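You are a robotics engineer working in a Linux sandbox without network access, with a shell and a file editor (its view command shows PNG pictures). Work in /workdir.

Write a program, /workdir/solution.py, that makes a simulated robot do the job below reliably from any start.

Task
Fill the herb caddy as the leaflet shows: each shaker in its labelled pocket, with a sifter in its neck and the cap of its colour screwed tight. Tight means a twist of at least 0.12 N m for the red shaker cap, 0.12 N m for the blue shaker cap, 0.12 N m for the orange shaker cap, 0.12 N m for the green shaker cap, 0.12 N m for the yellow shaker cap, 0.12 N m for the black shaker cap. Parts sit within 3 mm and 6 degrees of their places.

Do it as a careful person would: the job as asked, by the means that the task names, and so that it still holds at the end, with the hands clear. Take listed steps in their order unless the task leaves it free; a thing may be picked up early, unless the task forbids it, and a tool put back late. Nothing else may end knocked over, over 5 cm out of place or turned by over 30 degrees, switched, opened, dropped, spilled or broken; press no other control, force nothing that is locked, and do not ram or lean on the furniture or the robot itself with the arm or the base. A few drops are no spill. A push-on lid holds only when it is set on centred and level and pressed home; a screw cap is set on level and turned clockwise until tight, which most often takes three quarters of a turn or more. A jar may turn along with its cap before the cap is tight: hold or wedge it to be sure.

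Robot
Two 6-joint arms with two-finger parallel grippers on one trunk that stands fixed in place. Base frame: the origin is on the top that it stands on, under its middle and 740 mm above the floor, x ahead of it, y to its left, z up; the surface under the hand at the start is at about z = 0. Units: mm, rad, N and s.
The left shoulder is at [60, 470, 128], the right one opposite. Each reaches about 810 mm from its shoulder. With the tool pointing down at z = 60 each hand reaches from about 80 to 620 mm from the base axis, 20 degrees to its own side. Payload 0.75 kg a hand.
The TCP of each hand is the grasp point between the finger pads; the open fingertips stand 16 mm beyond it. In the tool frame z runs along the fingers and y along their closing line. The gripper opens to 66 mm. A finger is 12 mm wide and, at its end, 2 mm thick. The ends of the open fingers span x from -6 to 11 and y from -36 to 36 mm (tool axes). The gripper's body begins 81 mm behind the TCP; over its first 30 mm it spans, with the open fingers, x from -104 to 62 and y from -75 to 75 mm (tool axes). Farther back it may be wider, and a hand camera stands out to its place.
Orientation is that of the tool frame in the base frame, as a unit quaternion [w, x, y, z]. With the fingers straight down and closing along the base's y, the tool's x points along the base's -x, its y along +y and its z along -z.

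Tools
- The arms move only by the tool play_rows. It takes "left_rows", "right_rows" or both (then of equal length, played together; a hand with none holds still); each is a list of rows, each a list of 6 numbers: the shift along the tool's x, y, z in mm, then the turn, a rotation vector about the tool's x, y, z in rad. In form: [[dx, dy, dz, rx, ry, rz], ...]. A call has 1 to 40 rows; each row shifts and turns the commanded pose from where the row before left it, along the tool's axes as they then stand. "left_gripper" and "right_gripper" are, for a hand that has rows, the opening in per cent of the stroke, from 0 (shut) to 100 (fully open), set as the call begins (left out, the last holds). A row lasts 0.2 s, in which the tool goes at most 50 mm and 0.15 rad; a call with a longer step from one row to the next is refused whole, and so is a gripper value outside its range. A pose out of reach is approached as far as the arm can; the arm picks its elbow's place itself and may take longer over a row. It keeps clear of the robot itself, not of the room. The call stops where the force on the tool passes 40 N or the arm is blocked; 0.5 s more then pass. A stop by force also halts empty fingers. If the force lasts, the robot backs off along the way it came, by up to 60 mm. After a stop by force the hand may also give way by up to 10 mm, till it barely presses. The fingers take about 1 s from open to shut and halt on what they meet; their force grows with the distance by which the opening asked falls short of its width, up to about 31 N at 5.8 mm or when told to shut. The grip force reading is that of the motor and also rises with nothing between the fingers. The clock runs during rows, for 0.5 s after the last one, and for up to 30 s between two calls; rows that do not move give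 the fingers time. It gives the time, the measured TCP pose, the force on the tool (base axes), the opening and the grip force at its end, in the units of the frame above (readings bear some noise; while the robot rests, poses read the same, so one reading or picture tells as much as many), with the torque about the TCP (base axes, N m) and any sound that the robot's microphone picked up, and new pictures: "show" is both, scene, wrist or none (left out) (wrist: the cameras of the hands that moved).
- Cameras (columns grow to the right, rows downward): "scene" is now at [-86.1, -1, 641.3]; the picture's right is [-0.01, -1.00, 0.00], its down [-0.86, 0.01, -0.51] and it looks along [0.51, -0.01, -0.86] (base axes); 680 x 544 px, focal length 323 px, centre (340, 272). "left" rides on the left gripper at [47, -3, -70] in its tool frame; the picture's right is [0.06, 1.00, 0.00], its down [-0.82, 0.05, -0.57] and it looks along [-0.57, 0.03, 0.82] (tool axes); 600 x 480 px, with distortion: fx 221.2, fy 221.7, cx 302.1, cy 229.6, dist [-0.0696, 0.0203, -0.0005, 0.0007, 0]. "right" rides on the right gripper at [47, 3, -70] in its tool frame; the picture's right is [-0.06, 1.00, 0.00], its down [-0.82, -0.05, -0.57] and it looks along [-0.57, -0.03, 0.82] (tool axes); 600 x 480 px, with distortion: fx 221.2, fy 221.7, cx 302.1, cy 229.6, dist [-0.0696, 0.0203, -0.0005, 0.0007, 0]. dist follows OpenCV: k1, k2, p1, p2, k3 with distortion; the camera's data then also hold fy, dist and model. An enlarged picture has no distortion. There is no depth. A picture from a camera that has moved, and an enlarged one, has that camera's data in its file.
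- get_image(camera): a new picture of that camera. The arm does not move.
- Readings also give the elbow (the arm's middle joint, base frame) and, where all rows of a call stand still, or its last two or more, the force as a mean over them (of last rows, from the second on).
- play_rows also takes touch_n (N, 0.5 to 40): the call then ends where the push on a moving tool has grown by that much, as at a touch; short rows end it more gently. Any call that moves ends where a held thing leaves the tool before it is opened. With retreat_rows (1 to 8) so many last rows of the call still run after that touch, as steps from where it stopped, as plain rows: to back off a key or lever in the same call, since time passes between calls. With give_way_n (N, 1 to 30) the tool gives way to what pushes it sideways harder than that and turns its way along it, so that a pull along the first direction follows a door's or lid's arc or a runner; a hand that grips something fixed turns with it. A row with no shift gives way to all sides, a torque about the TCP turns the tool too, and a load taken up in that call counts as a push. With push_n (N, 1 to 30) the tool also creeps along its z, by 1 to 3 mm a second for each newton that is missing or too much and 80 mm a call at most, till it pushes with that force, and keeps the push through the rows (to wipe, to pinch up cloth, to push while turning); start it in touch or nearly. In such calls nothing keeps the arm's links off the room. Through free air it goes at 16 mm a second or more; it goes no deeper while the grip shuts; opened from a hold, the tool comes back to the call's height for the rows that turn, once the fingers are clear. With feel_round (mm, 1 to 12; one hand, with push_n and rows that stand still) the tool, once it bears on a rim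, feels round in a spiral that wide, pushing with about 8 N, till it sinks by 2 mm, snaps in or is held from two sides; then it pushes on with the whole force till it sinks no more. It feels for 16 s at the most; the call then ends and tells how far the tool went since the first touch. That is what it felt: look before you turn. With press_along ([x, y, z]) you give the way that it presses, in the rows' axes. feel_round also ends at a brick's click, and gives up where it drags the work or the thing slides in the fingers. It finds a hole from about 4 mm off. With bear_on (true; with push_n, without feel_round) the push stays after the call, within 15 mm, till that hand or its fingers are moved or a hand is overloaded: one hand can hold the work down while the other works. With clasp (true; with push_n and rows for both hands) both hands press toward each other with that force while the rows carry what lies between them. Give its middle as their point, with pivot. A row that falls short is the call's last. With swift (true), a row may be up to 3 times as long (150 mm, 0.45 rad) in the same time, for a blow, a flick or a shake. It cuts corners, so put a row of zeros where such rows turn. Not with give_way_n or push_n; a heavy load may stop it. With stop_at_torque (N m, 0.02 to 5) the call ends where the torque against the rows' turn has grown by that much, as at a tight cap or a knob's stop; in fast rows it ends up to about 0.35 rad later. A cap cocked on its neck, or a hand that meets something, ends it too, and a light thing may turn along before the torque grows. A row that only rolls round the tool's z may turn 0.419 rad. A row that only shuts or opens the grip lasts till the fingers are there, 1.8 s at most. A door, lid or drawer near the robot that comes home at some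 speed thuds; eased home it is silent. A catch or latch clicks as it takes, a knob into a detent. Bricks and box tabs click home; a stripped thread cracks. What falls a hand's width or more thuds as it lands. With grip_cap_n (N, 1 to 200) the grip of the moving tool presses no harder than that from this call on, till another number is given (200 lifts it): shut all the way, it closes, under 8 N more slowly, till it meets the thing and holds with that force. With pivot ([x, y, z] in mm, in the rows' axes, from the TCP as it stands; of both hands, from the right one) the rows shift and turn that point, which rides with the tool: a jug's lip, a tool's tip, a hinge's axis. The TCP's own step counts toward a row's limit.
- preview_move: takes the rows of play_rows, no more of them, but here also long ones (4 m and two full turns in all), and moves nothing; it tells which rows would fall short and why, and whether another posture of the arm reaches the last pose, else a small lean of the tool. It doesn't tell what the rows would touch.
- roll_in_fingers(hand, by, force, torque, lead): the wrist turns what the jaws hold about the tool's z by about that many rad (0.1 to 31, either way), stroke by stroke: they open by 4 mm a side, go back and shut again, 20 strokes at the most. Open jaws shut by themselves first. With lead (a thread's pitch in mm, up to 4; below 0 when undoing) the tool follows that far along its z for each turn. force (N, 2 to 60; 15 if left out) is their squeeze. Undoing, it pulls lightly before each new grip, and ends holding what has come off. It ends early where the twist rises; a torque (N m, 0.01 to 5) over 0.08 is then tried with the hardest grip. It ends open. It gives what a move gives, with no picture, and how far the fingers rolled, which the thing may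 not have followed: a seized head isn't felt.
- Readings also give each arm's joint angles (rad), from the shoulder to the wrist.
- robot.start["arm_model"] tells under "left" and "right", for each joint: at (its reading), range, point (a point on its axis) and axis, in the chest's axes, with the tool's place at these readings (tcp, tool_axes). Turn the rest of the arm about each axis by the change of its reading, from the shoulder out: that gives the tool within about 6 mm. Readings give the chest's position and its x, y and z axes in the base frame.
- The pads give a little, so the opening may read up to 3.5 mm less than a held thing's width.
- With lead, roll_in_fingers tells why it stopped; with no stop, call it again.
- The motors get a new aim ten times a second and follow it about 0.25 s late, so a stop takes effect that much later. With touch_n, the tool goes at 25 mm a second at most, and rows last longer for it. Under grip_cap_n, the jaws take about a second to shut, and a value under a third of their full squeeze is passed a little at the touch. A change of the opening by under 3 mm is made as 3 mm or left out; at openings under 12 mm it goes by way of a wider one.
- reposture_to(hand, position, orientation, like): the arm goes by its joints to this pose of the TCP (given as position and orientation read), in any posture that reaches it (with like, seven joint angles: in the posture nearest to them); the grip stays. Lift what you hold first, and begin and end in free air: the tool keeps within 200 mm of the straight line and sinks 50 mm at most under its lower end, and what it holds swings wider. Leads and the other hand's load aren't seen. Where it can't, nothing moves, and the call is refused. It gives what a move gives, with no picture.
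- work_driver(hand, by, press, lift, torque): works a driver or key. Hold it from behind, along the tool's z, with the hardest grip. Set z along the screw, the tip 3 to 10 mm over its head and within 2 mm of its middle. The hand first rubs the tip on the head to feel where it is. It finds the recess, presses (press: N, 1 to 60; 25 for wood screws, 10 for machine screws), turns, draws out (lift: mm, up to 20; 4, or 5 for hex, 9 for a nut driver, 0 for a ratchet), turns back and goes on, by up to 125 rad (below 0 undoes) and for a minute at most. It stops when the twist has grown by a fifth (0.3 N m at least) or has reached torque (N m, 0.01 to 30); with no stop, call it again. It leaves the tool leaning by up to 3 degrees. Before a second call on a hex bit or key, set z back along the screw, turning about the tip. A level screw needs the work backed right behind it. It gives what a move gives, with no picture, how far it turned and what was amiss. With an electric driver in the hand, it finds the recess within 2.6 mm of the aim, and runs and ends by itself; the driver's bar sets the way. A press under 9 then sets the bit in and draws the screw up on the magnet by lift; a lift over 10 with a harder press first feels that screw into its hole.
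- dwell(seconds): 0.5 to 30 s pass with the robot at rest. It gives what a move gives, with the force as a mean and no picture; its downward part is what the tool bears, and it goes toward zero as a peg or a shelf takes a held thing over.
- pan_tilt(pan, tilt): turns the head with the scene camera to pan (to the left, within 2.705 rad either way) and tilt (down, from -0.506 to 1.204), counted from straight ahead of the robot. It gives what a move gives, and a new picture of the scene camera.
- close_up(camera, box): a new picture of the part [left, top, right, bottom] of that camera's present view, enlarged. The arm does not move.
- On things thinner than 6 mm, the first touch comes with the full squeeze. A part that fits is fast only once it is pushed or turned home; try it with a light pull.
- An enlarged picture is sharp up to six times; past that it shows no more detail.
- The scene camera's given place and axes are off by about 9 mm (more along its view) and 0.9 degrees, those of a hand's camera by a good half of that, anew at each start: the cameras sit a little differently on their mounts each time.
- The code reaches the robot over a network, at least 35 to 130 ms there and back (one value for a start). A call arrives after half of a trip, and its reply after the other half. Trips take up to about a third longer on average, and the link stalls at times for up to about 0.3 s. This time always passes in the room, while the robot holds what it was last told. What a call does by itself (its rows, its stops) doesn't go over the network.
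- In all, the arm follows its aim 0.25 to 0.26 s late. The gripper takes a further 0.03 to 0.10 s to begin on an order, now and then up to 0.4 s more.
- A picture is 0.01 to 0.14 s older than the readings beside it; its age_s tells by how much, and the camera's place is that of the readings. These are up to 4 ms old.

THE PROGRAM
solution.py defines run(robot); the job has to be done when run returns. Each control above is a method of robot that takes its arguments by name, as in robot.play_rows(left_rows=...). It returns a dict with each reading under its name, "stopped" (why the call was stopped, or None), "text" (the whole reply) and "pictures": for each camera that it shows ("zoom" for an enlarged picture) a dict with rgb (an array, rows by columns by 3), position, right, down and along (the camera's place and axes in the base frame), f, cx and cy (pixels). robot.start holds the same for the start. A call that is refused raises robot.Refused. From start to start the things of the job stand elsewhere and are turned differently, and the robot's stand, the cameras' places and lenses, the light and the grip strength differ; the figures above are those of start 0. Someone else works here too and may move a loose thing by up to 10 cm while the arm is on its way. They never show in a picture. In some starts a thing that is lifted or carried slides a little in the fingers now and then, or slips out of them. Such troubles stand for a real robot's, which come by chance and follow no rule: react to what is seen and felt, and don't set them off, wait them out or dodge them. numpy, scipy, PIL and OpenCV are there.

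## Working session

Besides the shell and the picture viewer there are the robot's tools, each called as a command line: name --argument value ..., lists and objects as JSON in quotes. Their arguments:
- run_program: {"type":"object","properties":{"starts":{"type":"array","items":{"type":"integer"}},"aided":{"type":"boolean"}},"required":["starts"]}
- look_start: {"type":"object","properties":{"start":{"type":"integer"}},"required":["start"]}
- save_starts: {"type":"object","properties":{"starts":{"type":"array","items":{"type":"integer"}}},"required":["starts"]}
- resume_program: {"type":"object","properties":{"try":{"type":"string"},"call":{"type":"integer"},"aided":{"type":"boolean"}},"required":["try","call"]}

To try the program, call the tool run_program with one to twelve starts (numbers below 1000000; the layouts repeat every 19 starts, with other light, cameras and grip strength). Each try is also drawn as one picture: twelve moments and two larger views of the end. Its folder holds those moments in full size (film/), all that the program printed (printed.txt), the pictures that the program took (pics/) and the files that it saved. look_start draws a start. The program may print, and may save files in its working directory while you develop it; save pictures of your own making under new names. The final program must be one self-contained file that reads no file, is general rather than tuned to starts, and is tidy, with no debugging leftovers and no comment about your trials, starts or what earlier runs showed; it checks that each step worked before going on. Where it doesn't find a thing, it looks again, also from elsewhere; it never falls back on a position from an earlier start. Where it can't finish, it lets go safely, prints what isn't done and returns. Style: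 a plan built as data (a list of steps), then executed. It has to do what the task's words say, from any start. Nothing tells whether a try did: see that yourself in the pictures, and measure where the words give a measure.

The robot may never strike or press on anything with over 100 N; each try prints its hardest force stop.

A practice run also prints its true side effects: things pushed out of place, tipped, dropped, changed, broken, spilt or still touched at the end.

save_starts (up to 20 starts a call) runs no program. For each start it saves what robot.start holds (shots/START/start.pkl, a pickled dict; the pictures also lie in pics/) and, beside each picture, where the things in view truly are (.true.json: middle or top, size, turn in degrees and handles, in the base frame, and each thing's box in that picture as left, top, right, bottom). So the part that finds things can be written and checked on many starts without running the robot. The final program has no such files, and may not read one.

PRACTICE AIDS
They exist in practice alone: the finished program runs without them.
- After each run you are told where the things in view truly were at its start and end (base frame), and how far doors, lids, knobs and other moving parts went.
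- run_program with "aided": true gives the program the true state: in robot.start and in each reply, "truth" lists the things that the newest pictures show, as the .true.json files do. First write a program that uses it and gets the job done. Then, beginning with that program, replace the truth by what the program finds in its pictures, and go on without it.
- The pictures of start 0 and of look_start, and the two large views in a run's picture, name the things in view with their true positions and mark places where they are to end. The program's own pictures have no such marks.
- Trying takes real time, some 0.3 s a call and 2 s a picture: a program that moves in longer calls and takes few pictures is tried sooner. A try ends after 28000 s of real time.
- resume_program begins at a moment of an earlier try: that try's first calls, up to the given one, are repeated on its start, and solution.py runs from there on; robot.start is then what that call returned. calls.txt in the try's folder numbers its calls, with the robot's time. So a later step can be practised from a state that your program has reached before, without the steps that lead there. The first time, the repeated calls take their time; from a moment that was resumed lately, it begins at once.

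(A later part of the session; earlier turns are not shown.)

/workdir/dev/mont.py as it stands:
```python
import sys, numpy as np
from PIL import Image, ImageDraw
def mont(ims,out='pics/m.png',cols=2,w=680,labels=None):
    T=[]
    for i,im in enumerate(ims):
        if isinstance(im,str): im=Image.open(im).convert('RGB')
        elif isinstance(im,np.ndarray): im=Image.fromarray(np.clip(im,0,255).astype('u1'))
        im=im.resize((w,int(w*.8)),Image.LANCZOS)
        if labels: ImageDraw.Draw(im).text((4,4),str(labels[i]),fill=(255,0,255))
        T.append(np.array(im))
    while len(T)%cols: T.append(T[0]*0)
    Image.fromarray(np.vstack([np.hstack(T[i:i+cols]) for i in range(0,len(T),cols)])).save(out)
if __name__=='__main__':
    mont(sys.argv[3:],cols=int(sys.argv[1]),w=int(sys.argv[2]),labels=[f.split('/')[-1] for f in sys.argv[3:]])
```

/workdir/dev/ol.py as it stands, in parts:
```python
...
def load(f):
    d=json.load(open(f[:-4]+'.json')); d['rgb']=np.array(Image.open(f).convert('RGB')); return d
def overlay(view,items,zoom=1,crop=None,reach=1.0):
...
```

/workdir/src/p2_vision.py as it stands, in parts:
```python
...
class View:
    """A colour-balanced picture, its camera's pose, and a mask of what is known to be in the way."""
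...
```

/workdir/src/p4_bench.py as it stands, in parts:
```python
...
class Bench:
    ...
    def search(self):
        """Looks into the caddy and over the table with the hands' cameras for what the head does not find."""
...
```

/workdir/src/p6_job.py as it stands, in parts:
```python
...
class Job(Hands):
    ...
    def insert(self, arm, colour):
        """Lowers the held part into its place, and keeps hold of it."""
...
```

```bash
cd /workdir && cat dev/rep.py; ls runs/034_start10{2,4,8,9}/fit_* | tr '\n' ' '; sed -n '/^650 /,/^680 /p' runs/034_start102/moves.txt | cut -c1-230
```

```text
import sys,re,glob
for d in sys.argv[1:]:
    L=open(d+'/out.txt').read().split('\n'); print('==',d)
    for l in L:
        if 'see ' in l and 'NONE' not in l and 'not' not in l: continue
        if l.startswith(('    check_caddy','    check_held')): continue
        print(l.replace('np.True_','T').replace('np.False_','F').replace("'",'').replace('np.float64',''))
runs/034_start102/fit_0320_shaker.pkl runs/034_start102/fit_0526_shaker.pkl runs/034_start102/fit_0574_shaker.pkl runs/034_start102/fit_0657_cap.pkl runs/034_start102/fit_0678_cap.pkl runs/034_start102/fit_0694_cap.pkl runs/034_start102/fit_0709_cap.pkl runs/034_start102/fit_0726_cap.pkl runs/034_start102/fit_0806_cap.pkl runs/034_start102/fit_0827_cap.pkl runs/034_start104/fit_0193_shaker.pkl runs/034_start104/fit_0260_sifter.pkl runs/034_start104/fit_0265_sifter.pkl runs/034_start104/fit_0281_sifter.pkl runs/034_start104/fit_0588_sifter.pkl runs/034_start104/fit_0590_sifter.pkl runs/034_start104/fit_0603_sifter.pkl runs/034_start108/fit_0027_caddy.pkl runs/034_start108/fit_0040_caddy.pkl runs/034_start108/fit_0053_caddy.pkl runs/034_start108/fit_0066_caddy.pkl runs/034_start108/fit_0081_caddy.pkl runs/034_start108/fit_0094_caddy.pkl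 runs/034_start108/fit_0107_caddy.pkl runs/034_start109/fit_0159_shaker.pkl runs/034_start109/fit_0167_shaker.pkl runs/034_start109/fit_0274_shaker.pkl runs/034_start109/fit_0297_shaker.pkl runs/034_start109/fit_0298_sifter.pkl runs/034_start109/fit_0305_shaker.pkl runs/034_start109/fit_0357_sifter.pkl runs/034_start109/fit_0362_sifter.pkl runs/034_start109/fit_0378_sifter.pkl runs/034_start109/fit_0393_sifter.pkl runs/034_start109/fit_0406_sifter.pkl runs/034_start109/fit_0481_sifter.pkl runs/034_start109/fit_0642_sifter.pkl runs/034_start109/fit_0660_sifter.pkl 650 1079.9 play left 2 {} [307.6, 57.4, 101.4] q7 -2.848 F [3.1, -5.1, 4.0] Mz -0.02 op 41.9 20.2  
651 1081.0 play left 1 {'left_gripper': 83.18181818181819} [307.5, 57.6, 101.5] q7 -2.848 F [-1.2, 2.2, -1.7] Mz -0.02 op 55.0 0.1  
652 1082.2 play left 3 {} [307.1, 57.9, 130.4] q7 -2.848 F [0.6, 0.2, -4.6] Mz 0.01 op 55.0 0.0  
655 1086.9 play left 18 {} [307.9, 57.3, 134.0] q7 2.8 F [4.3, -5.5, -0.6] Mz -0.02 op 55.0 0.2  
656 1088.0 play left 2 {'left_gripper': 84.84848484848484} [307.8, 57.7, 125.1] q7 2.8 F [-4.9, 8.6, -1.7] Mz 0.03 op 55.0 0.0  
658 1089.7 play left 4 {} [307.4, 55.8, 101.9] q7 2.787 F [6.0, -9.1, -0.2] Mz -0.03 op 55.0 0.1  
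659 1091.5 play left 1 {'left_gripper': 0.0} [306.5, 56.3, 100.6] q7 2.784 F [1.0, -1.7, -0.3] Mz -0.02 op 42.2 21.3  
660 1103.6 play left 39 {'stop_at_torque': 0.1} [305.1, 57.9, 99.8] q7 -0.796 F [-0.8, -0.4, 0.1] Mz -0.05 op 41.9 20.8 stopped in row 37 (left hand): the torque grew by the amount asked; the commanded pose is now the measured one
661 1104.7 play left 2 {} [305.0, 57.9, 99.8] q7 -0.806 F [0.7, -2.2, 1.1] Mz 0.02 op 41.9 20.6  
662 1105.7 play left 2 {} [305.0, 57.9, 99.7] q7 -0.817 F [0.5, -1.0, 0.8] Mz 0.15 op 41.9 20.7  
663 1106.8 play left 2 {} [305.0, 58.0, 99.6] q7 -0.84 F [-0.2, -1.0, 1.7] Mz 0.17 op 41.9 21.2  
664 1107.8 play left 2 {} [304.9, 58.0, 99.6] q7 -0.862 F [-0.7, 0.1, 1.9] Mz 0.19 op 41.9 20.3  
665 1108.9 play left 2 {} [304.9, 58.1, 99.5] q7 -0.892 F [-0.6, 0.1, 1.8] Mz 0.17 op 41.9 20.5  
666 1109.9 play left 2 {} [304.9, 58.3, 99.5] q7 -0.911 F [-0.4, -0.5, 2.7] Mz 0.21 op 41.9 20.4  
667 1111.0 play left 2 {} [304.9, 58.4, 99.5] q7 -0.937 F [-1.7, 4.5, 0.9] Mz 0.23 op 41.9 20.6  
668 1112.0 play left 2 {} [305.0, 58.3, 99.7] q7 -0.962 F [-2.2, 2.3, -0.3] Mz 0.22 op 41.9 21.1  
669 1113.1 play left 2 {} [305.1, 58.4, 99.7] q7 -0.984 F [-1.6, 4.0, 0.3] Mz 0.24 op 41.9 20.9  
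670 1114.1 play left 2 {} [305.1, 58.5, 99.7] q7 -1.009 F [-2.9, 4.1, 1.0] Mz 0.26 op 41.9 21.1  
671 1115.2 play left 2 {} [305.2, 58.6, 99.7] q7 -1.031 F [-2.4, 4.3, -1.2] Mz 0.25 op 41.9 20.6  
672 1116.2 play left 2 {} [305.2, 58.7, 99.6] q7 -1.058 F [-2.3, 3.1, -0.2] Mz 0.28 op 41.9 20.9  
673 1117.7 play left 4 {} [305.2, 58.6, 99.6] q7 -0.976 F [0.6, -1.1, 0.7] Mz -0.01 op 41.9 20.9  
674 1118.7 play left 1 {'left_gripper': 83.18181818181819} [306.0, 59.2, 99.6] q7 -0.965 F [-0.3, 2.2, -1.9] Mz 0.04 op 55.0 0.1  
675 1119.6 repo left 0 {} [306.6, 59.6, 99.7] q7 -0.965 F [0.2, 0.4, -2.3] Mz 0.02 op 55.0 0.0  
676 1120.8 play left 3 {} [306.3, 59.9, 132.3] q7 -0.956 F [0.0, -0.2, -4.2] Mz -0.01 op 55.0 0.0  
679 1124.6 play left 13 {} [287.9, 51.7, 230.8] q7 0.005 F [-4.5, 10.9, -5.7] Mz 0.02 op 55.0 0.1  
681 1126.0 play right 2 {} [280.4, -400.4, 221.1] q7 0.031 F [-2.7, -1.5, -2.4] Mz 0.02 op 55.4 0.1  
682 1127.0 play right 1 {'right_gripper': 100.0} [280.9, -400.2, 221.2] q7 0.031 F [-2.8, -0.3, -0.4] Mz 0.03 op 65.9 0.0  
683 1128.1 play right 2 {} [280.9, -400.0, 221.3] q7 0.033 F [0.2, -1.0, 0.8] Mz 0.01 op 65.9 0.1  
684 1129.2 play left 2 {} [287.3, 51.0, 231.2] q7 0.005 F [2.3, -5.3, 1.2] Mz 0.01 op 55.0 0.1  
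685 1130.2 play left 1 {'left_gripper': 100.0} [287.7, 50.5, 230.2] q7 0.005 F [5.3, -9.5, 4.4] Mz 0.01 op 65.9 0.1  
686 1131.3 play left 2 {} [287.8, 50.4, 230.2] q7 0.005 F [3.5, -5.4, 3.6] Mz -0.02 op 65.9 0.1  
687 1134.7 play left 14 {} [290.3, 396.1, 223.3] q7 0.017 F [6.6, -2.0, 2.7] Mz -0.06 op 65.9 0.0  
692 1142.5 play left 31 {'left_gripper': 100.0} [304.9, 57.6, 131.8] q7 2.414 F [-5.9, 9.1, -2.5] Mz -0.01 op 65.9 0.0  
695 1148.8 play left 26 {} [288.0, 51.8, 230.2] q7 0.009 F [-3.8, 8.7, -4.7] Mz 0.03 op 65.9 0.1  
697 1150.3 play right 2 {} [280.7, -399.5, 222.0] q7 0.033 F [-0.1, -0.5, 0.2] Mz -0.01 op 65.9 0.0  
698 1151.1 play right 1 {'right_gripper': 100.0} [280.7, -399.5, 222.0] q7 0.033 F [0.9, 0.5, -0.3] Mz -0.01 op 65.9 0.0  
699 1152.2 play right 2 {} [280.6, -399.0, 221.9] q7 0.037 F [-0.8, -0.1, -1.7] Mz 0.02 op 65.9 0.1  
700 1153.2 play left 2 {} [287.5, 51.2, 230.6] q7 0.009 F [2.6, -3.7, 1.9] Mz 0.04 op 65.9 0.1  
701 1154.1 play left 1 {'left_gripper': 100.0} [287.6, 51.3, 230.6] q7 0.009 F [3.4, -4.3, 0.4] Mz -0.01 op 65.9 0.0  
702 1155.1 play left 2 {} [287.6, 51.3, 230.7] q7 0.009 F [-0.4, 2.2, -2.2] Mz 0.01 op 65.9 0.1  
703 1158.6 play left 14 {} [290.8, 395.7, 223.0] q7 0.017 F [6.4, -2.0, 2.3] Mz 0.0 op 65.9 0.0  
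708 1178.1 play right 7 {'right_gripper': 84.84848484848484} [119.7, -395.9, 133.5] q7 0.023 F [2.5, 1.6, 1.8] Mz -0.03 op 56.0 0.1  
710 1186.0 play right 2 {} [118.9, -396.5, 131.6] q7 0.023 F [-2.0, -0.9, -0.8] Mz 0.0 op 56.0 0.0  
711 1187.0 play right 1 {'right_gripper': 100.0} [119.1, -396.5, 131.6] q7 0.021 F [0.7, 0.1, -0.6] Mz -0.03 op 65.9 0.1  
712 1188.0 play right 2 {} [118.9, -396.3, 131.8] q7 0.024 F [-1.2, -3.2, -2.6] Mz 0.01 op 65.9 0.1  
713 1189.1 play left 2 {} [289.0, 396.6, 221.8] q7 0.017 F [-3.9, 2.1, -3.2] Mz 0.0 op 65.9 0.1  
714 1190.0 play left 1 {'left_gripper': 100.0} [289.2, 396.5, 222.0] q7 0.017 F [-4.4, 1.9, -2.2] Mz -0.01 op 65.9 0.1  
715 1191.0 play left 2 {} [289.3, 396.5, 222.1] q7 0.017 F [-1.1, 0.3, 0.2] Mz 0.02 op 65.9 0.0  
716 1193.5 play right 9 {} [283.1, -401.4, 216.9] q7 0.031 F [-4.5, -0.5, -3.8] Mz -0.02 op 65.9 0.0  
725 1229.5 play left 7 {'left_gripper': 84.84848484848484} [127.8, 400.4, 133.0] q7 0.009 F [3.5, -2.5, 2.9] Mz 0.0 op 56.0 0.1  
727 1236.0 play right 2 {} [284.1, -400.5, 218.0] q7 0.031 F [6.3, 0.1, 2.9] Mz 0.04 op 65.9 0.2  
728 1236.8 play right 1 {'right_gripper': 100.0} [284.0, -400.6, 217.9] q7 0.031 F [5.1, 0.0, 3.0] Mz 0.01 op 65.9 0.0  
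729 1237.9 play right 2 {} [283.8, -399.4, 217.8] q7 0.037 F [1.5, 0.2, 0.7] Mz 0.02 op 65.9 0.0  
730 1239.0 play left 2 {} [125.9, 400.2, 131.9] q7 0.024 F [-0.4, 1.2, -1.7] Mz 0.03 op 56.0 0.0  
731 1240.0 play left 1 {'left_gripper': 100.0} [125.9, 400.1, 132.0] q7 0.024 F [-0.9, 0.2, -0.6] Mz 0.01 op 65.9 0.0  
732 1241.1 play left 2 {} [125.6, 399.7, 132.1] q7 0.028 F [1.7, -0.2, 1.1] Mz 0.0 op 65.9 0.1  
733 1243.5 play left 9 {} [291.3, 397.4, 217.0] q7 0.012 F [-5.5, 0.0, -3.8] Mz -0.01 op 65.9 0.0  
742 1280.4 play left 14 {} [286.6, 48.4, 218.4] q7 0.007 F [-5.9, 11.0, -5.9] Mz 0.02 op 65.9 0.0  
744 1293.5 play left 14 {} [291.7, 396.7, 221.2] q7 0.016 F [5.8, -2.0, 2.8] Mz 0.03 op 65.9 0.0  
745 1296.6 play right 12 {} [180.7, -126.0, 218.1] q7 0.033 F [-2.5, -7.0, -3.5] Mz 0.01 op 65.9 0.0  
747 1299.0 play right 8 {} [372.6, -125.5, 220.7] q7 0.019 F [-8.2, -7.6, -5.6] Mz -0.05 op 65.9 0.0  
749 1302.2 play right 7 {} [411.8, -303.1, 220.5] q7 0.012 F [8.1, 4.5, 3.8] Mz -0.01 op 65.9 0.0  
751 1304.7 play right 8 {} [216.8, -307.6, 221.9] q7 0.031 F [3.2, 2.8, 2.8] Mz -0.01 op 65.9 0.0  
753 1307.4 play right 9 {} [353.6, -465.8, 218.5] q7 0.0 F [-5.7, 0.6, -2.5] Mz -0.01 op 65.9 0.1  
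755 1309.0 play right 4 {} [282.8, -401.2, 222.2] q7 0.024 F [6.3, 0.6, 3.1] Mz -0.01 op 65.9 0.1  
756 1312.1 play left 12 {} [179.0, 108.8, 219.4] q7 0.014 F [-1.2, 6.9, -3.9] Mz -0.02 op 65.9 0.0  
758 1315.4 play left 8 {} [374.0, 105.7, 220.0] q7 0.002 F [-7.8, 10.0, -5.3] Mz -0.01 op 65.9 0.1  
760 1323.7 play left 7 {} [417.6, 287.6, 221.8] q7 0.003 F [8.9, -3.8, 3.4] Mz -0.01 op 65.9 0.1  
762 1326.2 play left 8 {} [223.2, 294.8, 223.8] q7 0.031 F [4.6, -4.4, 2.7] Mz 0.04 op 65.9 0.0  
764 1328.8 play left 9 {} [363.6, 459.3, 218.7] q7 -0.012 F [-6.2, -0.3, -3.2] Mz 0.0 op 65.9 0.1  
766 1336.1 play left 31 {} [275.3, 11.9, 220.9] q7 2.063 F [-4.6, 10.5, -5.0] Mz -0.01 op 65.9 0.1  
768 1354.3 play left 28 {} [290.5, 395.0, 222.0] q7 0.017 F [5.9, -3.1, 2.4] Mz 0.0 op 65.9 0.1  
769 1360.8 play right 29 {} [220.6, -93.3, 218.1] q7 -2.028 F [-2.9, -7.8, -4.5] Mz -0.02 op 65.9 0.0  
771 1363.0 play right 7 {} [412.7, -115.4, 220.6] q7 -2.019 F [-8.5, -8.4, -5.4] Mz -0.02 op 65.9 0.0  
773 1367.3 play right 8 {} [461.6, -303.0, 220.8] q7 -2.032 F [10.3, 3.8, 2.3] Mz 0.01 op 65.9 0.0  
775 1369.8 play right 8 {} [261.1, -291.2, 220.5] q7 -2.049 F [4.4, 3.4, 1.4] Mz 0.02 op 65.9 0.0  
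777 1375.5 play right 9 {} [398.5, -487.8, 219.0] q7 -2.063 F [-6.6, -0.2, -3.6] Mz -0.03 op 65.9 0.0  
779 1381.2 play right 24 {} [282.0, -400.0, 222.1] q7 0.033 F [5.4, 0.9, 2.1] Mz 0.01 op 65.9 0.1  
780 1388.0 play left 30 {} [166.9, 63.7, 220.9] q7 2.075 F [-2.4, 8.0, -4.2] Mz 0.01 op 65.9 0.0  
782 1391.5 play left 8 {} [368.6, 66.3, 221.5] q7 2.061 F [-8.1, 10.8, -5.7] Mz -0.01 op 65.9 0.0  
784 1397.6 play left 7 {} [438.4, 245.2, 221.1] q7 2.068 F [10.4, -5.9, 3.4] Mz 0.01 op 65.9 0.0  
786 1400.0 play left 8 {} [227.3, 247.7, 222.5] q7 2.129 F [3.9, -4.9, 2.1] Mz 0.0 op 65.9 0.1  
788 1402.9 play left 10 {} [398.4, 428.3, 219.2] q7 2.075 F [-6.1, 0.6, -4.3] Mz 0.02 op 65.9 0.0  
790 1404.2 play right 2 {} [280.2, -400.1, 221.3] q7 0.035 F [-3.3, -1.2, -2.2] Mz 0.01 op 65.9 0.1  
791 1405.0 play right 1 {'right_gripper': 100.0} [280.4, -400.1, 221.4] q7 0.035 F [-3.6, -1.7, -2.0] Mz -0.02 op 65.9 0.1  
792 1406.1 play right 2 {} [280.4, -399.9, 221.4] q7 0.037 F [1.3, 0.0, -1.2] Mz -0.04 op 65.9 0.1  
793 1407.1 play left 2 {} [398.7, 428.2, 219.6] q7 2.075 F [0.8, -0.4, -0.8] Mz 0.01 op 65.9 0.1  
794 1408.0 play left 1 {'left_gripper': 100.0} [398.7, 428.2, 219.6] q7 2.075 F [0.4, 0.4, -1.3] Mz 0.02 op 65.9 0.0  
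795 1409.0 play left 2 {} [398.4, 428.3, 219.7] q7 2.075 F [-0.5, 0.4, -1.7] Mz 0.02 op 65.9 0.0  
796 1414.1 play left 22 {} [290.7, 395.9, 223.0] q7 0.019 F [4.7, -1.7, 2.2] Mz 0.01 op 65.9 0.0  
805 1455.8 play right 9 {'right_gripper': 84.84848484848484} [103.4, -381.0, 133.2] q7 0.265 F [3.3, 2.9, 2.3] Mz 0.04 op 56.0 0.1  
807 1462.4 play right 2 {} [103.5, -382.0, 132.2] q7 0.253 F [-2.2, -0.6, 0.4] Mz 0.02 op 56.0 0.0  
808 1463.5 play right 1 {'right_gripper': 100.0} [103.5, -381.5, 131.8] q7 0.253 F [-2.2, -2.5, 0.9] Mz -0.05 op 65.9 0.1  
809 1464.5 play right 2 {} [103.5, -381.5, 131.7] q7 0.253 F [-1.9, -2.3, -1.8] Mz 0.05 op 65.9 0.1  
810 1465.6 play left 2 {} [288.7, 396.3, 223.0] q7 0.017 F [-1.4, -0.6, -1.3] Mz 0.04 op 65.9 0.1  
811 1466.4 play left 1 {'left_gripper': 100.0} [288.8, 396.3, 223.0] q7 0.017 F [-1.5, 0.4, -1.2] Mz 0.04 op 65.9 0.1  
812 1467.5 play left 2 {} [289.0, 396.7, 223.1] q7 0.016 F [2.5, -2.0, 1.3] Mz 0.01 op 65.9 0.1  
813 1470.4 play right 11 {} [282.5, -401.0, 217.2] q7 0.028 F [-4.0, -1.5, -3.3] Mz -0.03 op 65.9 0.0  
822 1511.1 play left 14 {} [286.9, 48.5, 219.2] q7 0.007 F [-5.9, 10.4, -5.8] Mz 0.03 op 65.9 0.1  
824 1529.7 play left 24 {'left_gripper': 84.84848484848484} [319.7, 95.0, 131.5] q7 2.351 F [6.3, -8.1, -1.0] Mz -0.01 op 56.0 0.1  
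826 1534.2 play left 3 {'left_gripper': 84.84848484848484} [318.6, 93.1, 84.3] q7 2.356 F [0.7, -1.9, 3.6] Mz -0.04 op 56.0 0.0  
828 1536.3 play left 6 {} [323.3, 94.8, 49.0] q7 2.346 F [2.8, -0.4, 18.7] Mz -0.11 op 56.6 1.6  
829 1543.6 play left 33 {} [290.7, 395.8, 221.0] q7 0.014 F [6.4, -2.7, 1.5] Mz 0.04 op 56.0 0.0  
```

```bash
cd /workdir && cat > dev/fv.py <<'P'
from ol import *
def fit(f):
    d=pickle.load(open(f,'rb')); v=View.__new__(View); v.__dict__.update(d['view']); v.image=v.image.astype('f4'); v.clear=v.clear.astype('f4'); d['view']=v; return d
if __name__=='__main__':
    ims=[];lab=[]
    for f in sys.argv[1:]:
        d=fit(f if '/' in f else glob.glob('runs/%s_start%s/fit_%04d_*.pkl'%(*f.split(':')[:2],int(f.split(':')[2])))[0]); T=d['fit'][0] if d['fit'] else d['guess']
        ims.append(overlay(d['view'],[(d['kind'],d['colour'],T)])); lab.append(f+(' none' if not d['fit'] else ' %.2f'%d['fit'][1]))
    mont(ims,cols=3 if len(ims)>4 else 2,w=600,labels=lab)
P
python3 dev/fv.py 034:102:657 034:102:678 034:102:694 034:104:260 034:104:265 034:104:281 034:108:27 034:109:362 034:109:378
```

```text
(no output)
```

View /workdir/pics/m.png

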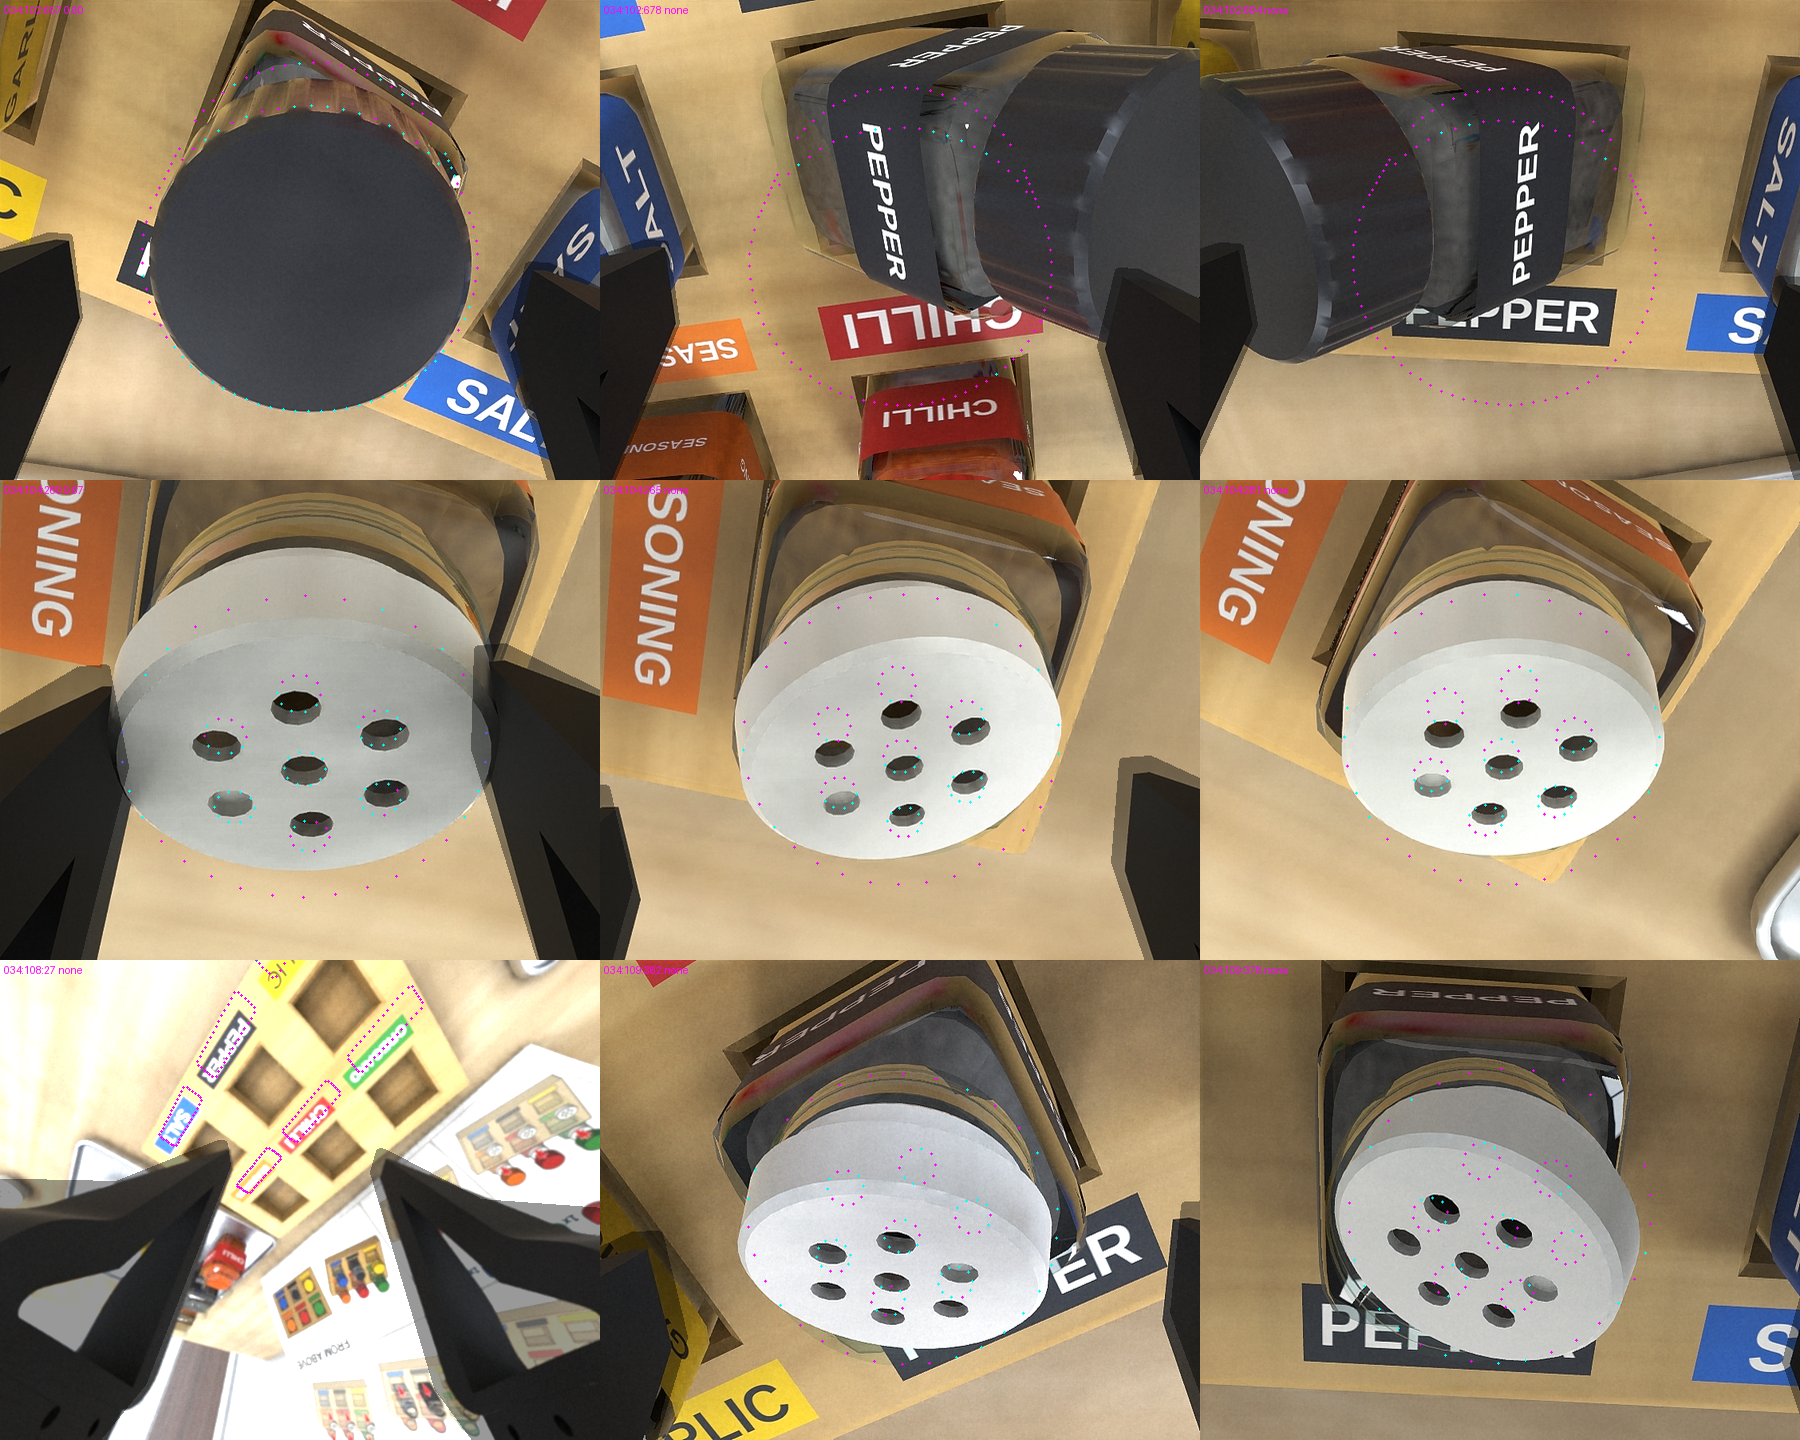

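```bash
cd /workdir && ls runs/034_start108/pics | head -50 | tr '\n' ' '; python3 - <<'P'
import sys; sys.path.insert(0,'dev')
from ol import *
rows=[]
for d in sorted(glob.glob('runs/034_*'))+sorted(glob.glob('runs/03[03]_*')):
    out=[]
    for cam in('scene','right','left'):
        fs=sorted(glob.glob(d+'/pics/*_%s.png'%cam))[:8]
        sat=[(np.array(Image.open(f).convert('RGB'))[::4,::4].max(2)>250).mean() for f in fs]
        out.append('%s %s'%(cam,np.round(np.array(sat)[[0,len(sat)//2,-1]],2) if sat else ''))
    print(d[5:],*out)
P
```

```text
000_left.json 000_left.png 000_right.json 000_right.png 000_scene.json 000_scene.png 006_scene.json 006_scene.png 007_zoom.json 007_zoom.png 008_zoom.json 008_zoom.png 009_zoom.json 009_zoom.png 012_right.json 012_right.png 014_right.json 014_right.png 017_right.json 017_right.png 019_right.json 019_right.png 022_right.json 022_right.png 024_right.json 024_right.png 027_right.json 027_right.png 029_right.json 029_right.png 033_left.json 033_left.png 043_scene.json 043_scene.png 044_zoom.json 044_zoom.png 045_zoom.json 045_zoom.png 046_zoom.json 046_zoom.png 049_left.json 049_left.png 058_scene.json 058_scene.png 059_zoom.json 059_zoom.png 060_zoom.json 060_zoom.png 061_zoom.json 061_zoom.png 034_start100 scene [0. 0. 0.] right [0. 0. 0.] left [0. 0. 0.]
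034_start101 scene [0.01 0.   0.  ] right [0.   0.   0.01] left [0.07 0.03 0.09]
034_start102 scene [0.02 0.01 0.01] right [0.05 0.25 0.19] left [0. 0. 0.]
034_start103 scene [0.01 0.01 0.01] right [0.   0.01 0.01] left [0.03 0.01 0.01]
034_start104 scene [0.04 0.02 0.02] right [0.03 0.02 0.01] left [0.04 0.06 0.1 ]
034_start105 scene [0.01 0.01 0.  ] right [0.05 0.   0.03] left [0.01 0.   0.03]
034_start106 scene [0.05 0.04 0.03] right [0.   0.   0.01] left [0.04 0.08 0.07]
034_start107 scene [0.01 0.01 0.01] right [0. 0. 0.] left [0.02 0.   0.03]
034_start108 scene [0.03 0.02 0.02] right [0.   0.   0.01] left [0.31 0.48 0.52]
034_start109 scene [0.02 0.01 0.01] right [0.   0.02 0.06] left [0.   0.03 0.04]
034_start110 scene [0.01 0.01 0.  ] right [0.03 0.   0.01] left [0.17 0.03 0.05]
034_start111 scene [0. 0. 0.] right [0.   0.02 0.01] left [0. 0. 0.]
030_start0 scene [0.01 0.01 0.  ] right [0. 0. 0.] left [0.   0.01 0.04]
030_start1 scene [0.01 0.01 0.  ] right [0.   0.03 0.  ] left [0.   0.03 0.01]
030_start10 scene [0. 0. 0.] right [0.   0.02 0.  ] left [0.17 0.24 0.25]
030_start5 scene [0.02 0.01 0.01] right [0.   0.   0.01] left [0.02 0.01 0.  ]
030_start7 scene [0. 0. 0.] right [0.   0.01 0.01] left [0. 0. 0.]
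030_start8 scene [0.01 0.   0.  ] right [0.08 0.02 0.01] left [0.01 0.02 0.01]
033_start0 scene [0.01 0.01 0.  ] right [0. 0. 0.] left [0.   0.01 0.04]
033_start5 scene [0.02 0.01 0.01] right [0.   0.   0.01] left [0.02 0.01 0.  ]
033_start7 scene [0. 0. 0.] right [0.   0.01 0.01] left [0. 0. 0.]
```

```bash
cd /workdir && grep -h "lower\|^STEP" runs/034_*/out.txt | awk '/^STEP/{k=$3; n=0} /lower/{n++; if(k=="put") print n,$0}' | sed 's/np.True_/T/;s/np.False_/F/;s/False/F/' | awk '$1==1' | cut -c1-70 | column -c 200
```

```text
bash: column: command not found
```

```bash
cd /workdir && python3 - <<'P'
import glob,re,numpy as np
for kind in('stand','put','screw'):
    rows=[]
    for f in sorted(glob.glob('runs/034_*/out.txt')):
        n=0
        for l in open(f):
            if l.startswith('STEP'): k=l.split()[2]; n=0
            if l.startswith('    lower') and k==kind:
                n+=1
                if n==1:
                    v=re.search(r"'\[(.*)\]', 'r(\d+)",l); rows.append((f[14:17],'True' in l,np.array(v.group(1).split(),float),int(v.group(2))))
    ok=np.array([r[2] for r in rows if r[1]]); print(kind,len(rows),'ok',len(ok),'mean',ok.mean(0).round(1),'sd',ok.std(0).round(1),'zmax',ok[:,2].max())
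    for r in rows:
        if not r[1]: print('   ',r)
P
grep -n -B8 -A6 "sifter black w10 NONE #362" runs/034_start109/out.txt | cut -c1-140
python3 dev/mont.py 3 600 runs/034_start108/pics/000_left.png runs/034_start108/pics/033_left.png runs/034_start108/pics/000_right.png runs/030_start10/pics/000_left.png $(ls runs/030_start10/pics/*_left.png | sed -n '3p;6p')
```

```text
stand 60 ok 37 mean [ 0.1  0.1 -0.7  0.   0. ] sd [0.7 0.7 0.8 0.2 0.2] zmax 1.1
    ('100', False, array([ 1.3,  1.4, 18.7,  1.3, -1. ]), 549)
    ('100', False, array([ 1.2, -3.4, 20.5, -0.3,  0.2]), 505)
    ('100', False, array([ 1.3, -0.1, 19. , -0.4, -0.1]), 523)
    ('100', False, array([-0.1, -0.6, 19.9,  0.9, -0.2]), 428)
    ('101', False, array([ 0.4,  0.3, 17.9,  0.6,  0.1]), 474)
    ('101', False, array([ 1.5,  0.8, 16.4, -1. , -1.6]), 506)
    ('102', False, array([-0.1,  0.5, 15.6,  1. ,  0.4]), 490)
    ('102', False, array([ 1.2,  1.1, 17.7,  0.5, -1.1]), 509)
    ('103', False, array([ 0.6,  1.1, 19.5,  0. ,  0.4]), 555)
    ('103', False, array([ 0.2, -2.1, 16.3, -0.5, -1.2]), 517)
    ('103', False, array([ 2.2, -1.9, 17.2, -1.2, -1. ]), 432)
    ('104', False, array([ 0.5,  1.7, 19.8, -0.4, -0.3]), 464)
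    ('105', False, array([ 0.8, -1.7, 19. , -0.1,  0.2]), 513)
    ('106', False, array([-0.1,  1.1, 19.2,  0. ,  0.3]), 549)
    ('106', False, array([ 0.6, -1.6, 19.4,  0.5, -0.2]), 543)
    ('106', False, array([-0.9,  1.8, 19.6,  0.2,  0.4]), 489)
    ('107', False, array([ 0.7, -1.9, 16.8, -0.9, -1.5]), 530)
    ('107', False, array([ 0.6,  0.7, 19.9,  0.3,  0.4]), 417)
    ('109', False, array([ 0.1,  1.5, 19.7, -0.6,  0.2]), 544)
    ('110', False, array([ 0.3, -1.7, 19.4, -0.3, -0.1]), 497)
    ('111', False, array([ 0.4, -1.2, 19.6,  0. , -0. ]), 548)
    ('111', False, array([ 0.9, -2.2, 15.6, -0.9, -0.6]), 503)
    ('111', False, array([ 0.7, -1.4, 20. , -0. , -0.1]), 547)
put 42 ok 33 mean [ 0.5 -0.4  0.9 -0.  -0.1] sd [0.9 1.1 0.6 0.5 0.9] zmax 2.4
    ('101', False, array([-0. , -0.1,  4.7, -0.5,  0.5]), 477)
    ('101', False, array([-0.3, -0. ,  3.4, -0.2,  0. ]), 546)
    ('101', False, array([ 1.5, -1.8,  7.3,  0.4,  0.6]), 550)
    ('102', False, array([ 0.1,  0. ,  4.3, -0.1,  1. ]), 491)
    ('102', False, array([ 0.2,  0.4,  3.5, -0.3,  0.9]), 527)
    ('104', False, array([-0.7,  0.1,  4. ,  0.6,  0.7]), 465)
    ('109', False, array([ 1. , -1.3,  3.1,  0.2, -0.4]), 504)
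    ('109', False, array([-1.1, -0.5,  3.6, -0.9, -0.4]), 476)
    ('109', False, array([0.5, 1.4, 5.6, 0. , 0.3]), 525)
screw 35 ok 28 mean [ 0.1 -0.4  1.2  0.8  0.4] sd [1.  1.  0.9 1.1 1.9] zmax 3.4
    ('100', False, array([ 1.3,  1.8, 11.5, -0.5, -1.2]), 550)
    ('101', False, array([ 5. ,  5.3,  8.1, -2.5, -1.5]), 508)
    ('101', False, array([ 1.3,  0.1, 11.8,  0. ,  0.6]), 547)
    ('103', False, array([-0.1, -1.1, 12.5,  0.2,  0.5]), 382)
    ('107', False, array([ 0.7,  1.7, 13.6,  0.6, -0.5]), 551)
    ('107', False, array([ 2.8,  1.8,  5.4, -4.8, -2.2]), 417)
    ('110', False, array([ 0.6,  0.3, 11.4,  0.3, -0.4]), 506)
174-    lower (False, '[-3.6  3.2 -0.6  0.4  0.2]', 'r525') #337-345
175-    check_caddy [-0.2 -0.2 -0.2 -0. ] #348-349
176-      see shaker black w2 [ 0.8  0.1  0.4 -0.1 -0.1  1.2] s0.85 n44 #350
177-      see sifter None w8 [ 0.1 -0.1 -1.2  0.2 -0.9  0.5] s0.71 n66 #351
178-    check_held [ 1.5 -0.9 25.1] y14.0 t1.0 p-1 #350-351
179-      see sifter None w8 [-4.4  0.4 -2.6 -0.3 -2.1 -2.1] s0.68 n65 #357
180-    check_held [-2.9 -1.2 27.8] y16.0 t3.1 p-3 #356-357
181-    lower (np.True_, '[-1.7 -0.7 -0.4 -2.8 -1. ]', 'r525') #351-357
182:      see sifter black w10 NONE #362
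183-    seek_caddy [294.1  23.4  -0. ] y-65.8 t0.1 #362-364
184-put a sifter in the black shaker: the sifter is not where it was
185-    survey ([], []) #370-375
186-      see sifter black w10 NONE #378
187-    seek_caddy [294.2  23.3  -0.2] y-65.7 t0.1 #378-380
188-put a sifter in the black shaker: the sifter is not where it was
```

View /workdir/pics/m.png

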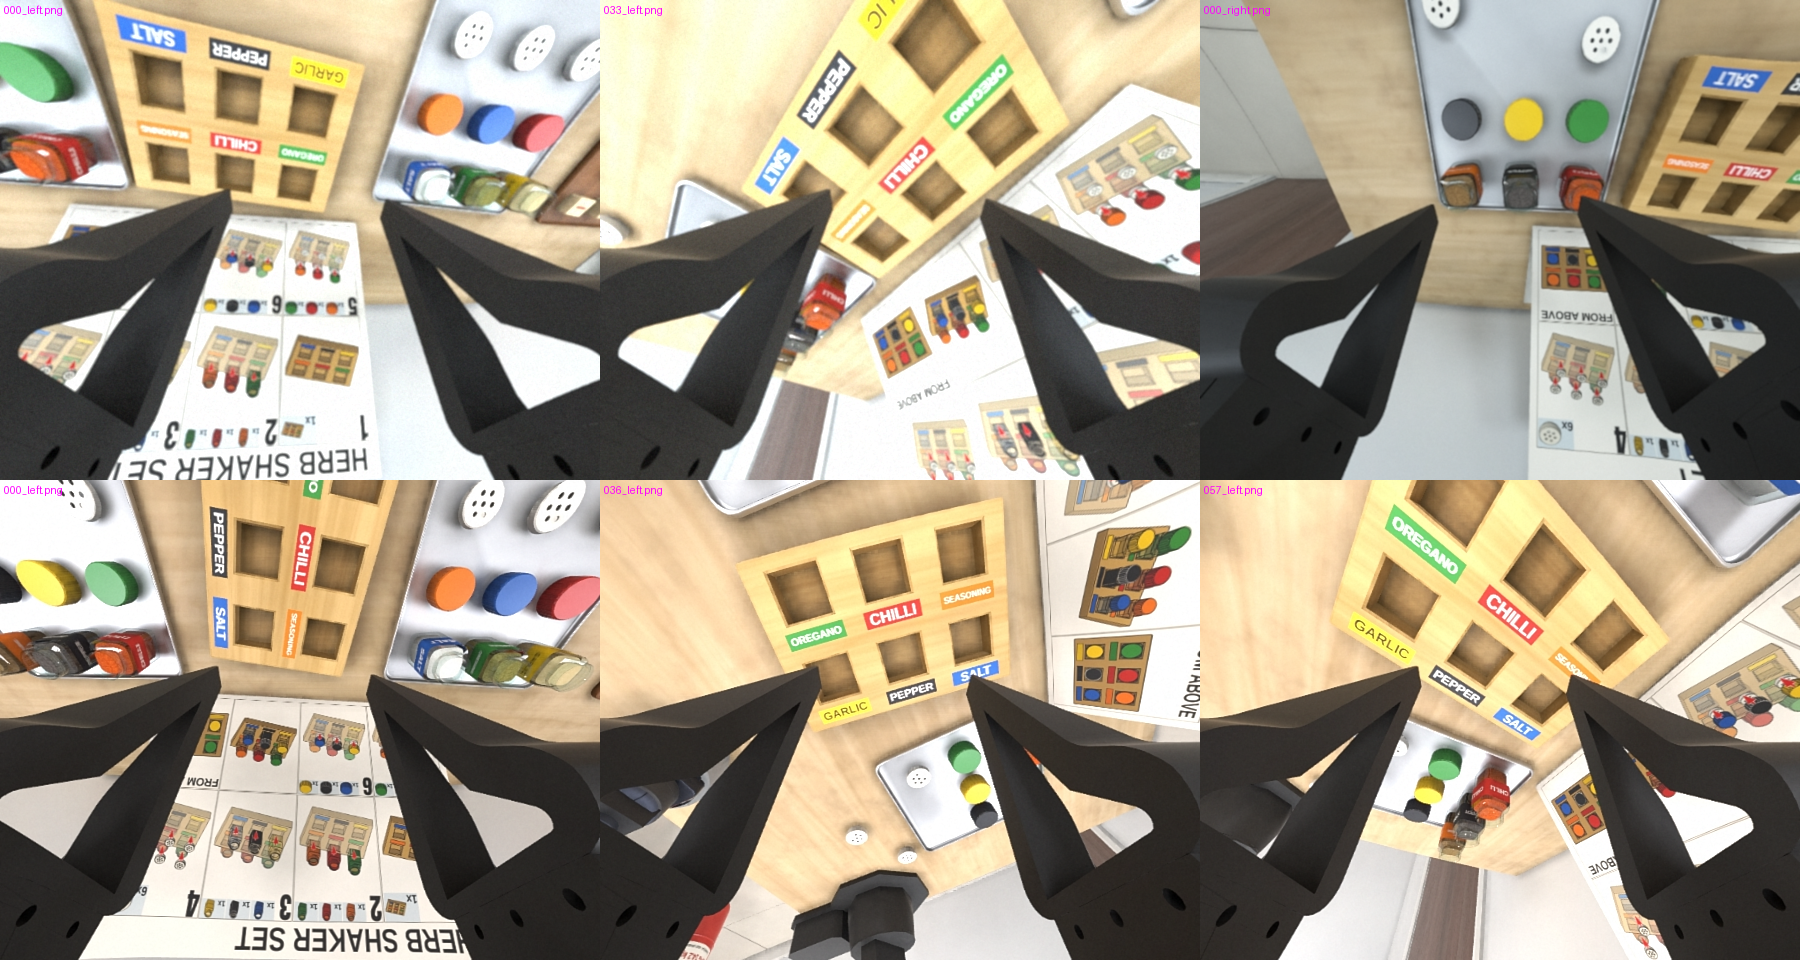

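```bash
cd /workdir && sed -n '/^67[2-9]/p' runs/034_start102/calls.txt | cut -c1-420; ls runs/034_start102/pics | tail -120 | head -30 | tr '\n' ' '; cat dev/e11.py | head -40
```

```text
672 1116.2 s play_rows
673 1117.7 s play_rows
674 1118.7 s play_rows
675 1119.6 s reposture_to
676 1120.8 s play_rows
677 1121.0 s get_image
678 1121.2 s close_up
679 1124.6 s play_rows
763_zoom.json 763_zoom.png 771_scene.json 771_scene.png 772_zoom.json 772_zoom.png 773_zoom.json 773_zoom.png 774_zoom.json 774_zoom.png 775_scene.json 775_scene.png 776_zoom.json 776_zoom.png 777_zoom.json 777_zoom.png 778_zoom.json 778_zoom.png 780_zoom.json 780_zoom.png 788_scene.json 788_scene.png 789_zoom.json 789_zoom.png 790_zoom.json 790_zoom.png 791_zoom.json 791_zoom.png 792_scene.json 792_scene.png def run(robot):
    f=open('/workdir/runs/026_start9/joints.pkl','rb'); L={}
    while True:
        try: d=pickle.load(f); L[d['n']]=d
        except EOFError: break
    st=pickle.load(open('/workdir/runs/026_start9/state_16.pkl','rb'))['start']; chain=Chain(st,'right')
    def show(tag):
        r=robot.get_image(camera='right'); 
        print(tag,[(t['name'][:6],t['centre'],t['yaw'],t['tilt']) for t in r['truth'] if t['name'] in('chilli shaker','red shaker cap','oregano shaker')])
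    def go(rows,**o):
        r=robot.play_rows(right_rows=[[float(x) for x in w] for w in rows],**o); print('   ',r['right_position'],r['right_joint angles'][6],r['right_wrist_force'],r['right_moment'],r['right_opening'],r['stopped']); return r
    go([[0,0,0,0,0,0.1]]*38+[STILL],stop_at_torque=0.1); show('457')
    go([[0,0,0,0,0,(2.85-0.972)/19]]*19+[STILL],stop_at_torque=0.1); show('458')
    step=nudge_of(inverse(chain.forward(L[458]['aim'])[0])@chain.forward(L[459]['aim'])[0]); print(step*[1,1,1,57,57,57])
    go([step,STILL]); show('relax')
    go([STILL],right_gripper=82.87878787878788); show('open')
    step=nudge_of(inverse(chain.forward(L[459]['aim'])[0])@chain.forward(L[461]['aim'])[0]); print(step*[1,1,1,57,57,57])
    go([step/2,step/2,STILL]); show('up')
```

```bash
cd /workdir && cat > solution.py <<'P'
def run(robot):
    print(robot.start['text'][:900])
    for k in range(2):
        r=robot.get_image(camera='left')
        print([(t['name'],t['centre'],t['yaw'],t['tilt']) for t in r['truth'] if t['name'] in('pepper shaker','black shaker cap')])
        robot.dwell(seconds=1)
P
```

```text
(no output)
```

resume_program --try "034_start102" --call 674 --aided true

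```text
start 102: the program ran to its end; ended at 1122 s after 4 calls; force stops 0; side effects: hs pepper cap is still touched; picture: runs/035_start102/film.png
truly, at the start (base frame, mm): bamboo herb caddy middle [303.0, 30.0, 17.0], turned 170.0 degrees; garlic shaker middle [387.0, 385.0, 41.0], turned -90.0 degrees; white sifter middle [242.0, 373.0, 11.0], turned -85.0 degrees; oregano shaker middle [393.0, 313.0, 41.0], turned -81.0 degrees; white sifter middle [248.0, 301.0, 11.0], turned -85.0 degrees; salt shaker middle [399.0, 241.0, 41.0], turned -77.0 degrees; white sifter middle [254.0, 229.0, 11.0], turned -85.0 degrees; chilli shaker middle [394.0, -178.0, 41.0], turned -95.0 degrees; white sifter middle [248.0, -178.0, 11.0], turned -90.0 degrees; pepper shaker middle [394.0, -250.0, 41.0], turned -86.0 degrees; white sifter middle [175.0, -257.0, 7.0], turned 8.0 degrees; seasoning shaker middle [394.0, -322.0, 41.0], turned -82.0 degrees; white sifter middle [221.0, -324.0, 11.0], turned -134.0 degrees; red shaker cap middle [314.0, 379.0, 15.0], turned -85.0 degrees; blue shaker cap middle [320.0, 307.0, 15.0], turned -85.0 degrees; orange shaker cap middle [326.0, 235.0, 15.0], turned -85.0 degrees
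truly, at the end (base frame, mm): bamboo herb caddy middle [303.0, 30.0, 17.0], turned 170.0 degrees; garlic shaker middle [383.0, 49.0, 49.0], turned -100.0 degrees; oregano shaker middle [370.0, -32.0, 49.0], turned 168.0 degrees; salt shaker middle [234.0, 74.0, 49.0], turned 79.0 degrees; chilli shaker middle [293.0, -19.0, 49.0], turned 170.0 degrees; pepper shaker middle [306.0, 62.0, 52.0], turned -10.0 degrees; seasoning shaker middle [219.0, -6.0, 49.0], turned -12.0 degrees; white sifter middle [383.0, 48.0, 87.0], turned 14.0 degrees; red shaker cap middle [293.0, -19.0, 86.0], turned -121.0 degrees; blue shaker cap middle [234.0, 74.0, 86.0], turned -141.0 degrees; orange shaker cap middle [219.0, -6.0, 86.0], turned -128.0 degrees; green shaker cap middle [370.0, -32.0, 86.0], turned -93.0 degrees; yellow shaker cap middle [321.0, -250.0, 15.0], turned -90.0 degrees; black shaker cap middle [302.0, 63.0, 88.0], turned -66.0 degrees; shaker leaflet middle [570.0, 35.0, 133.0], turned -90.0 degrees; first steel tray middle [319.0, 307.0, 6.0], turned -85.0 degrees
time: 1118.7
left_position: [305.9, 59.3, 99.7]
left_orientation: [0.022, 0.839, 0.544, -0.004]
left_wrist_force: [-2.1, 2.5, -1.8]
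left_mean force: [-0.42, 1.67, -1.41]
left_moment: [0.08, -0.07, 0.01]
left_opening: 55.0
left_grasp_force: 0.0
left_joint angles: [1.028, 0.433, 0.0, 1.396, 0.007, 1.269, -0.965]
left_elbow: [152.9, 316.0, 375.0]
right_position: [280.6, -402.2, 222.4]
right_orientation: [-0.011, -0.119, 0.993, 0.019]
right_wrist_force: [0.4, 0.2, -0.2]
right_mean force: [0.26, 0.22, 0.0]
right_moment: [-0.02, 0.01, -0.01]
right_opening: 55.4
right_grasp_force: 0.1
right_joint angles: [0.264, -0.415, 0.0, 2.002, 0.04, 1.573, 0.024]
right_elbow: [-4.0, -487.1, 427.1]
left joints allow a turn about the tool's z of: [2.094, -4.014]
chest position: [-0.1, 0.1, 128.0]
chest axes: [[1.0, 0.0, 0.0], [0.0, 1.0, 0.0], [0.0, 0.0, 1.0]]
head pan, tilt: [-0.068, 1.025]
[('pepper shaker', [306.0, 62.0, 52.0], -10.0, 6)]
[('pepper shaker', [306.0, 62.0, 52.0], -10.0, 6)]
```

```bash
cd /workdir; ls runs/035_start102 runs/035_start102/pics | head -20; cat > solution.py <<'P'
import numpy as np, pickle
def run(robot):
    def show(tag):
        r=robot.get_image(camera='left')
        print(tag,[(t['name'],t['centre'],t['yaw'],t['tilt']) for t in r['truth'] if t['name'] in('pepper shaker','black shaker cap')])
    show('start')
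    robot.close_up(camera='scene',box=[280,230,360,300]); robot.close_up(camera='left',box=[150,0,450,240])
    for k in range(6):
        r=robot.play_rows(left_rows=[[0,0,-3,0,0,0],[0]*6]); print(r['left_position'],r['left_wrist_force'],r['left_opening'],r['left_grasp_force']); show(k)
    robot.close_up(camera='scene',box=[280,230,360,300]); robot.close_up(camera='left',box=[150,0,450,240])
P
```

```text
runs/035_start102:
calls.txt
film
film.png
pics
printed.txt
solution.py

runs/035_start102/pics:
730_left.json
730_left.png
732_left.json
732_left.png
```

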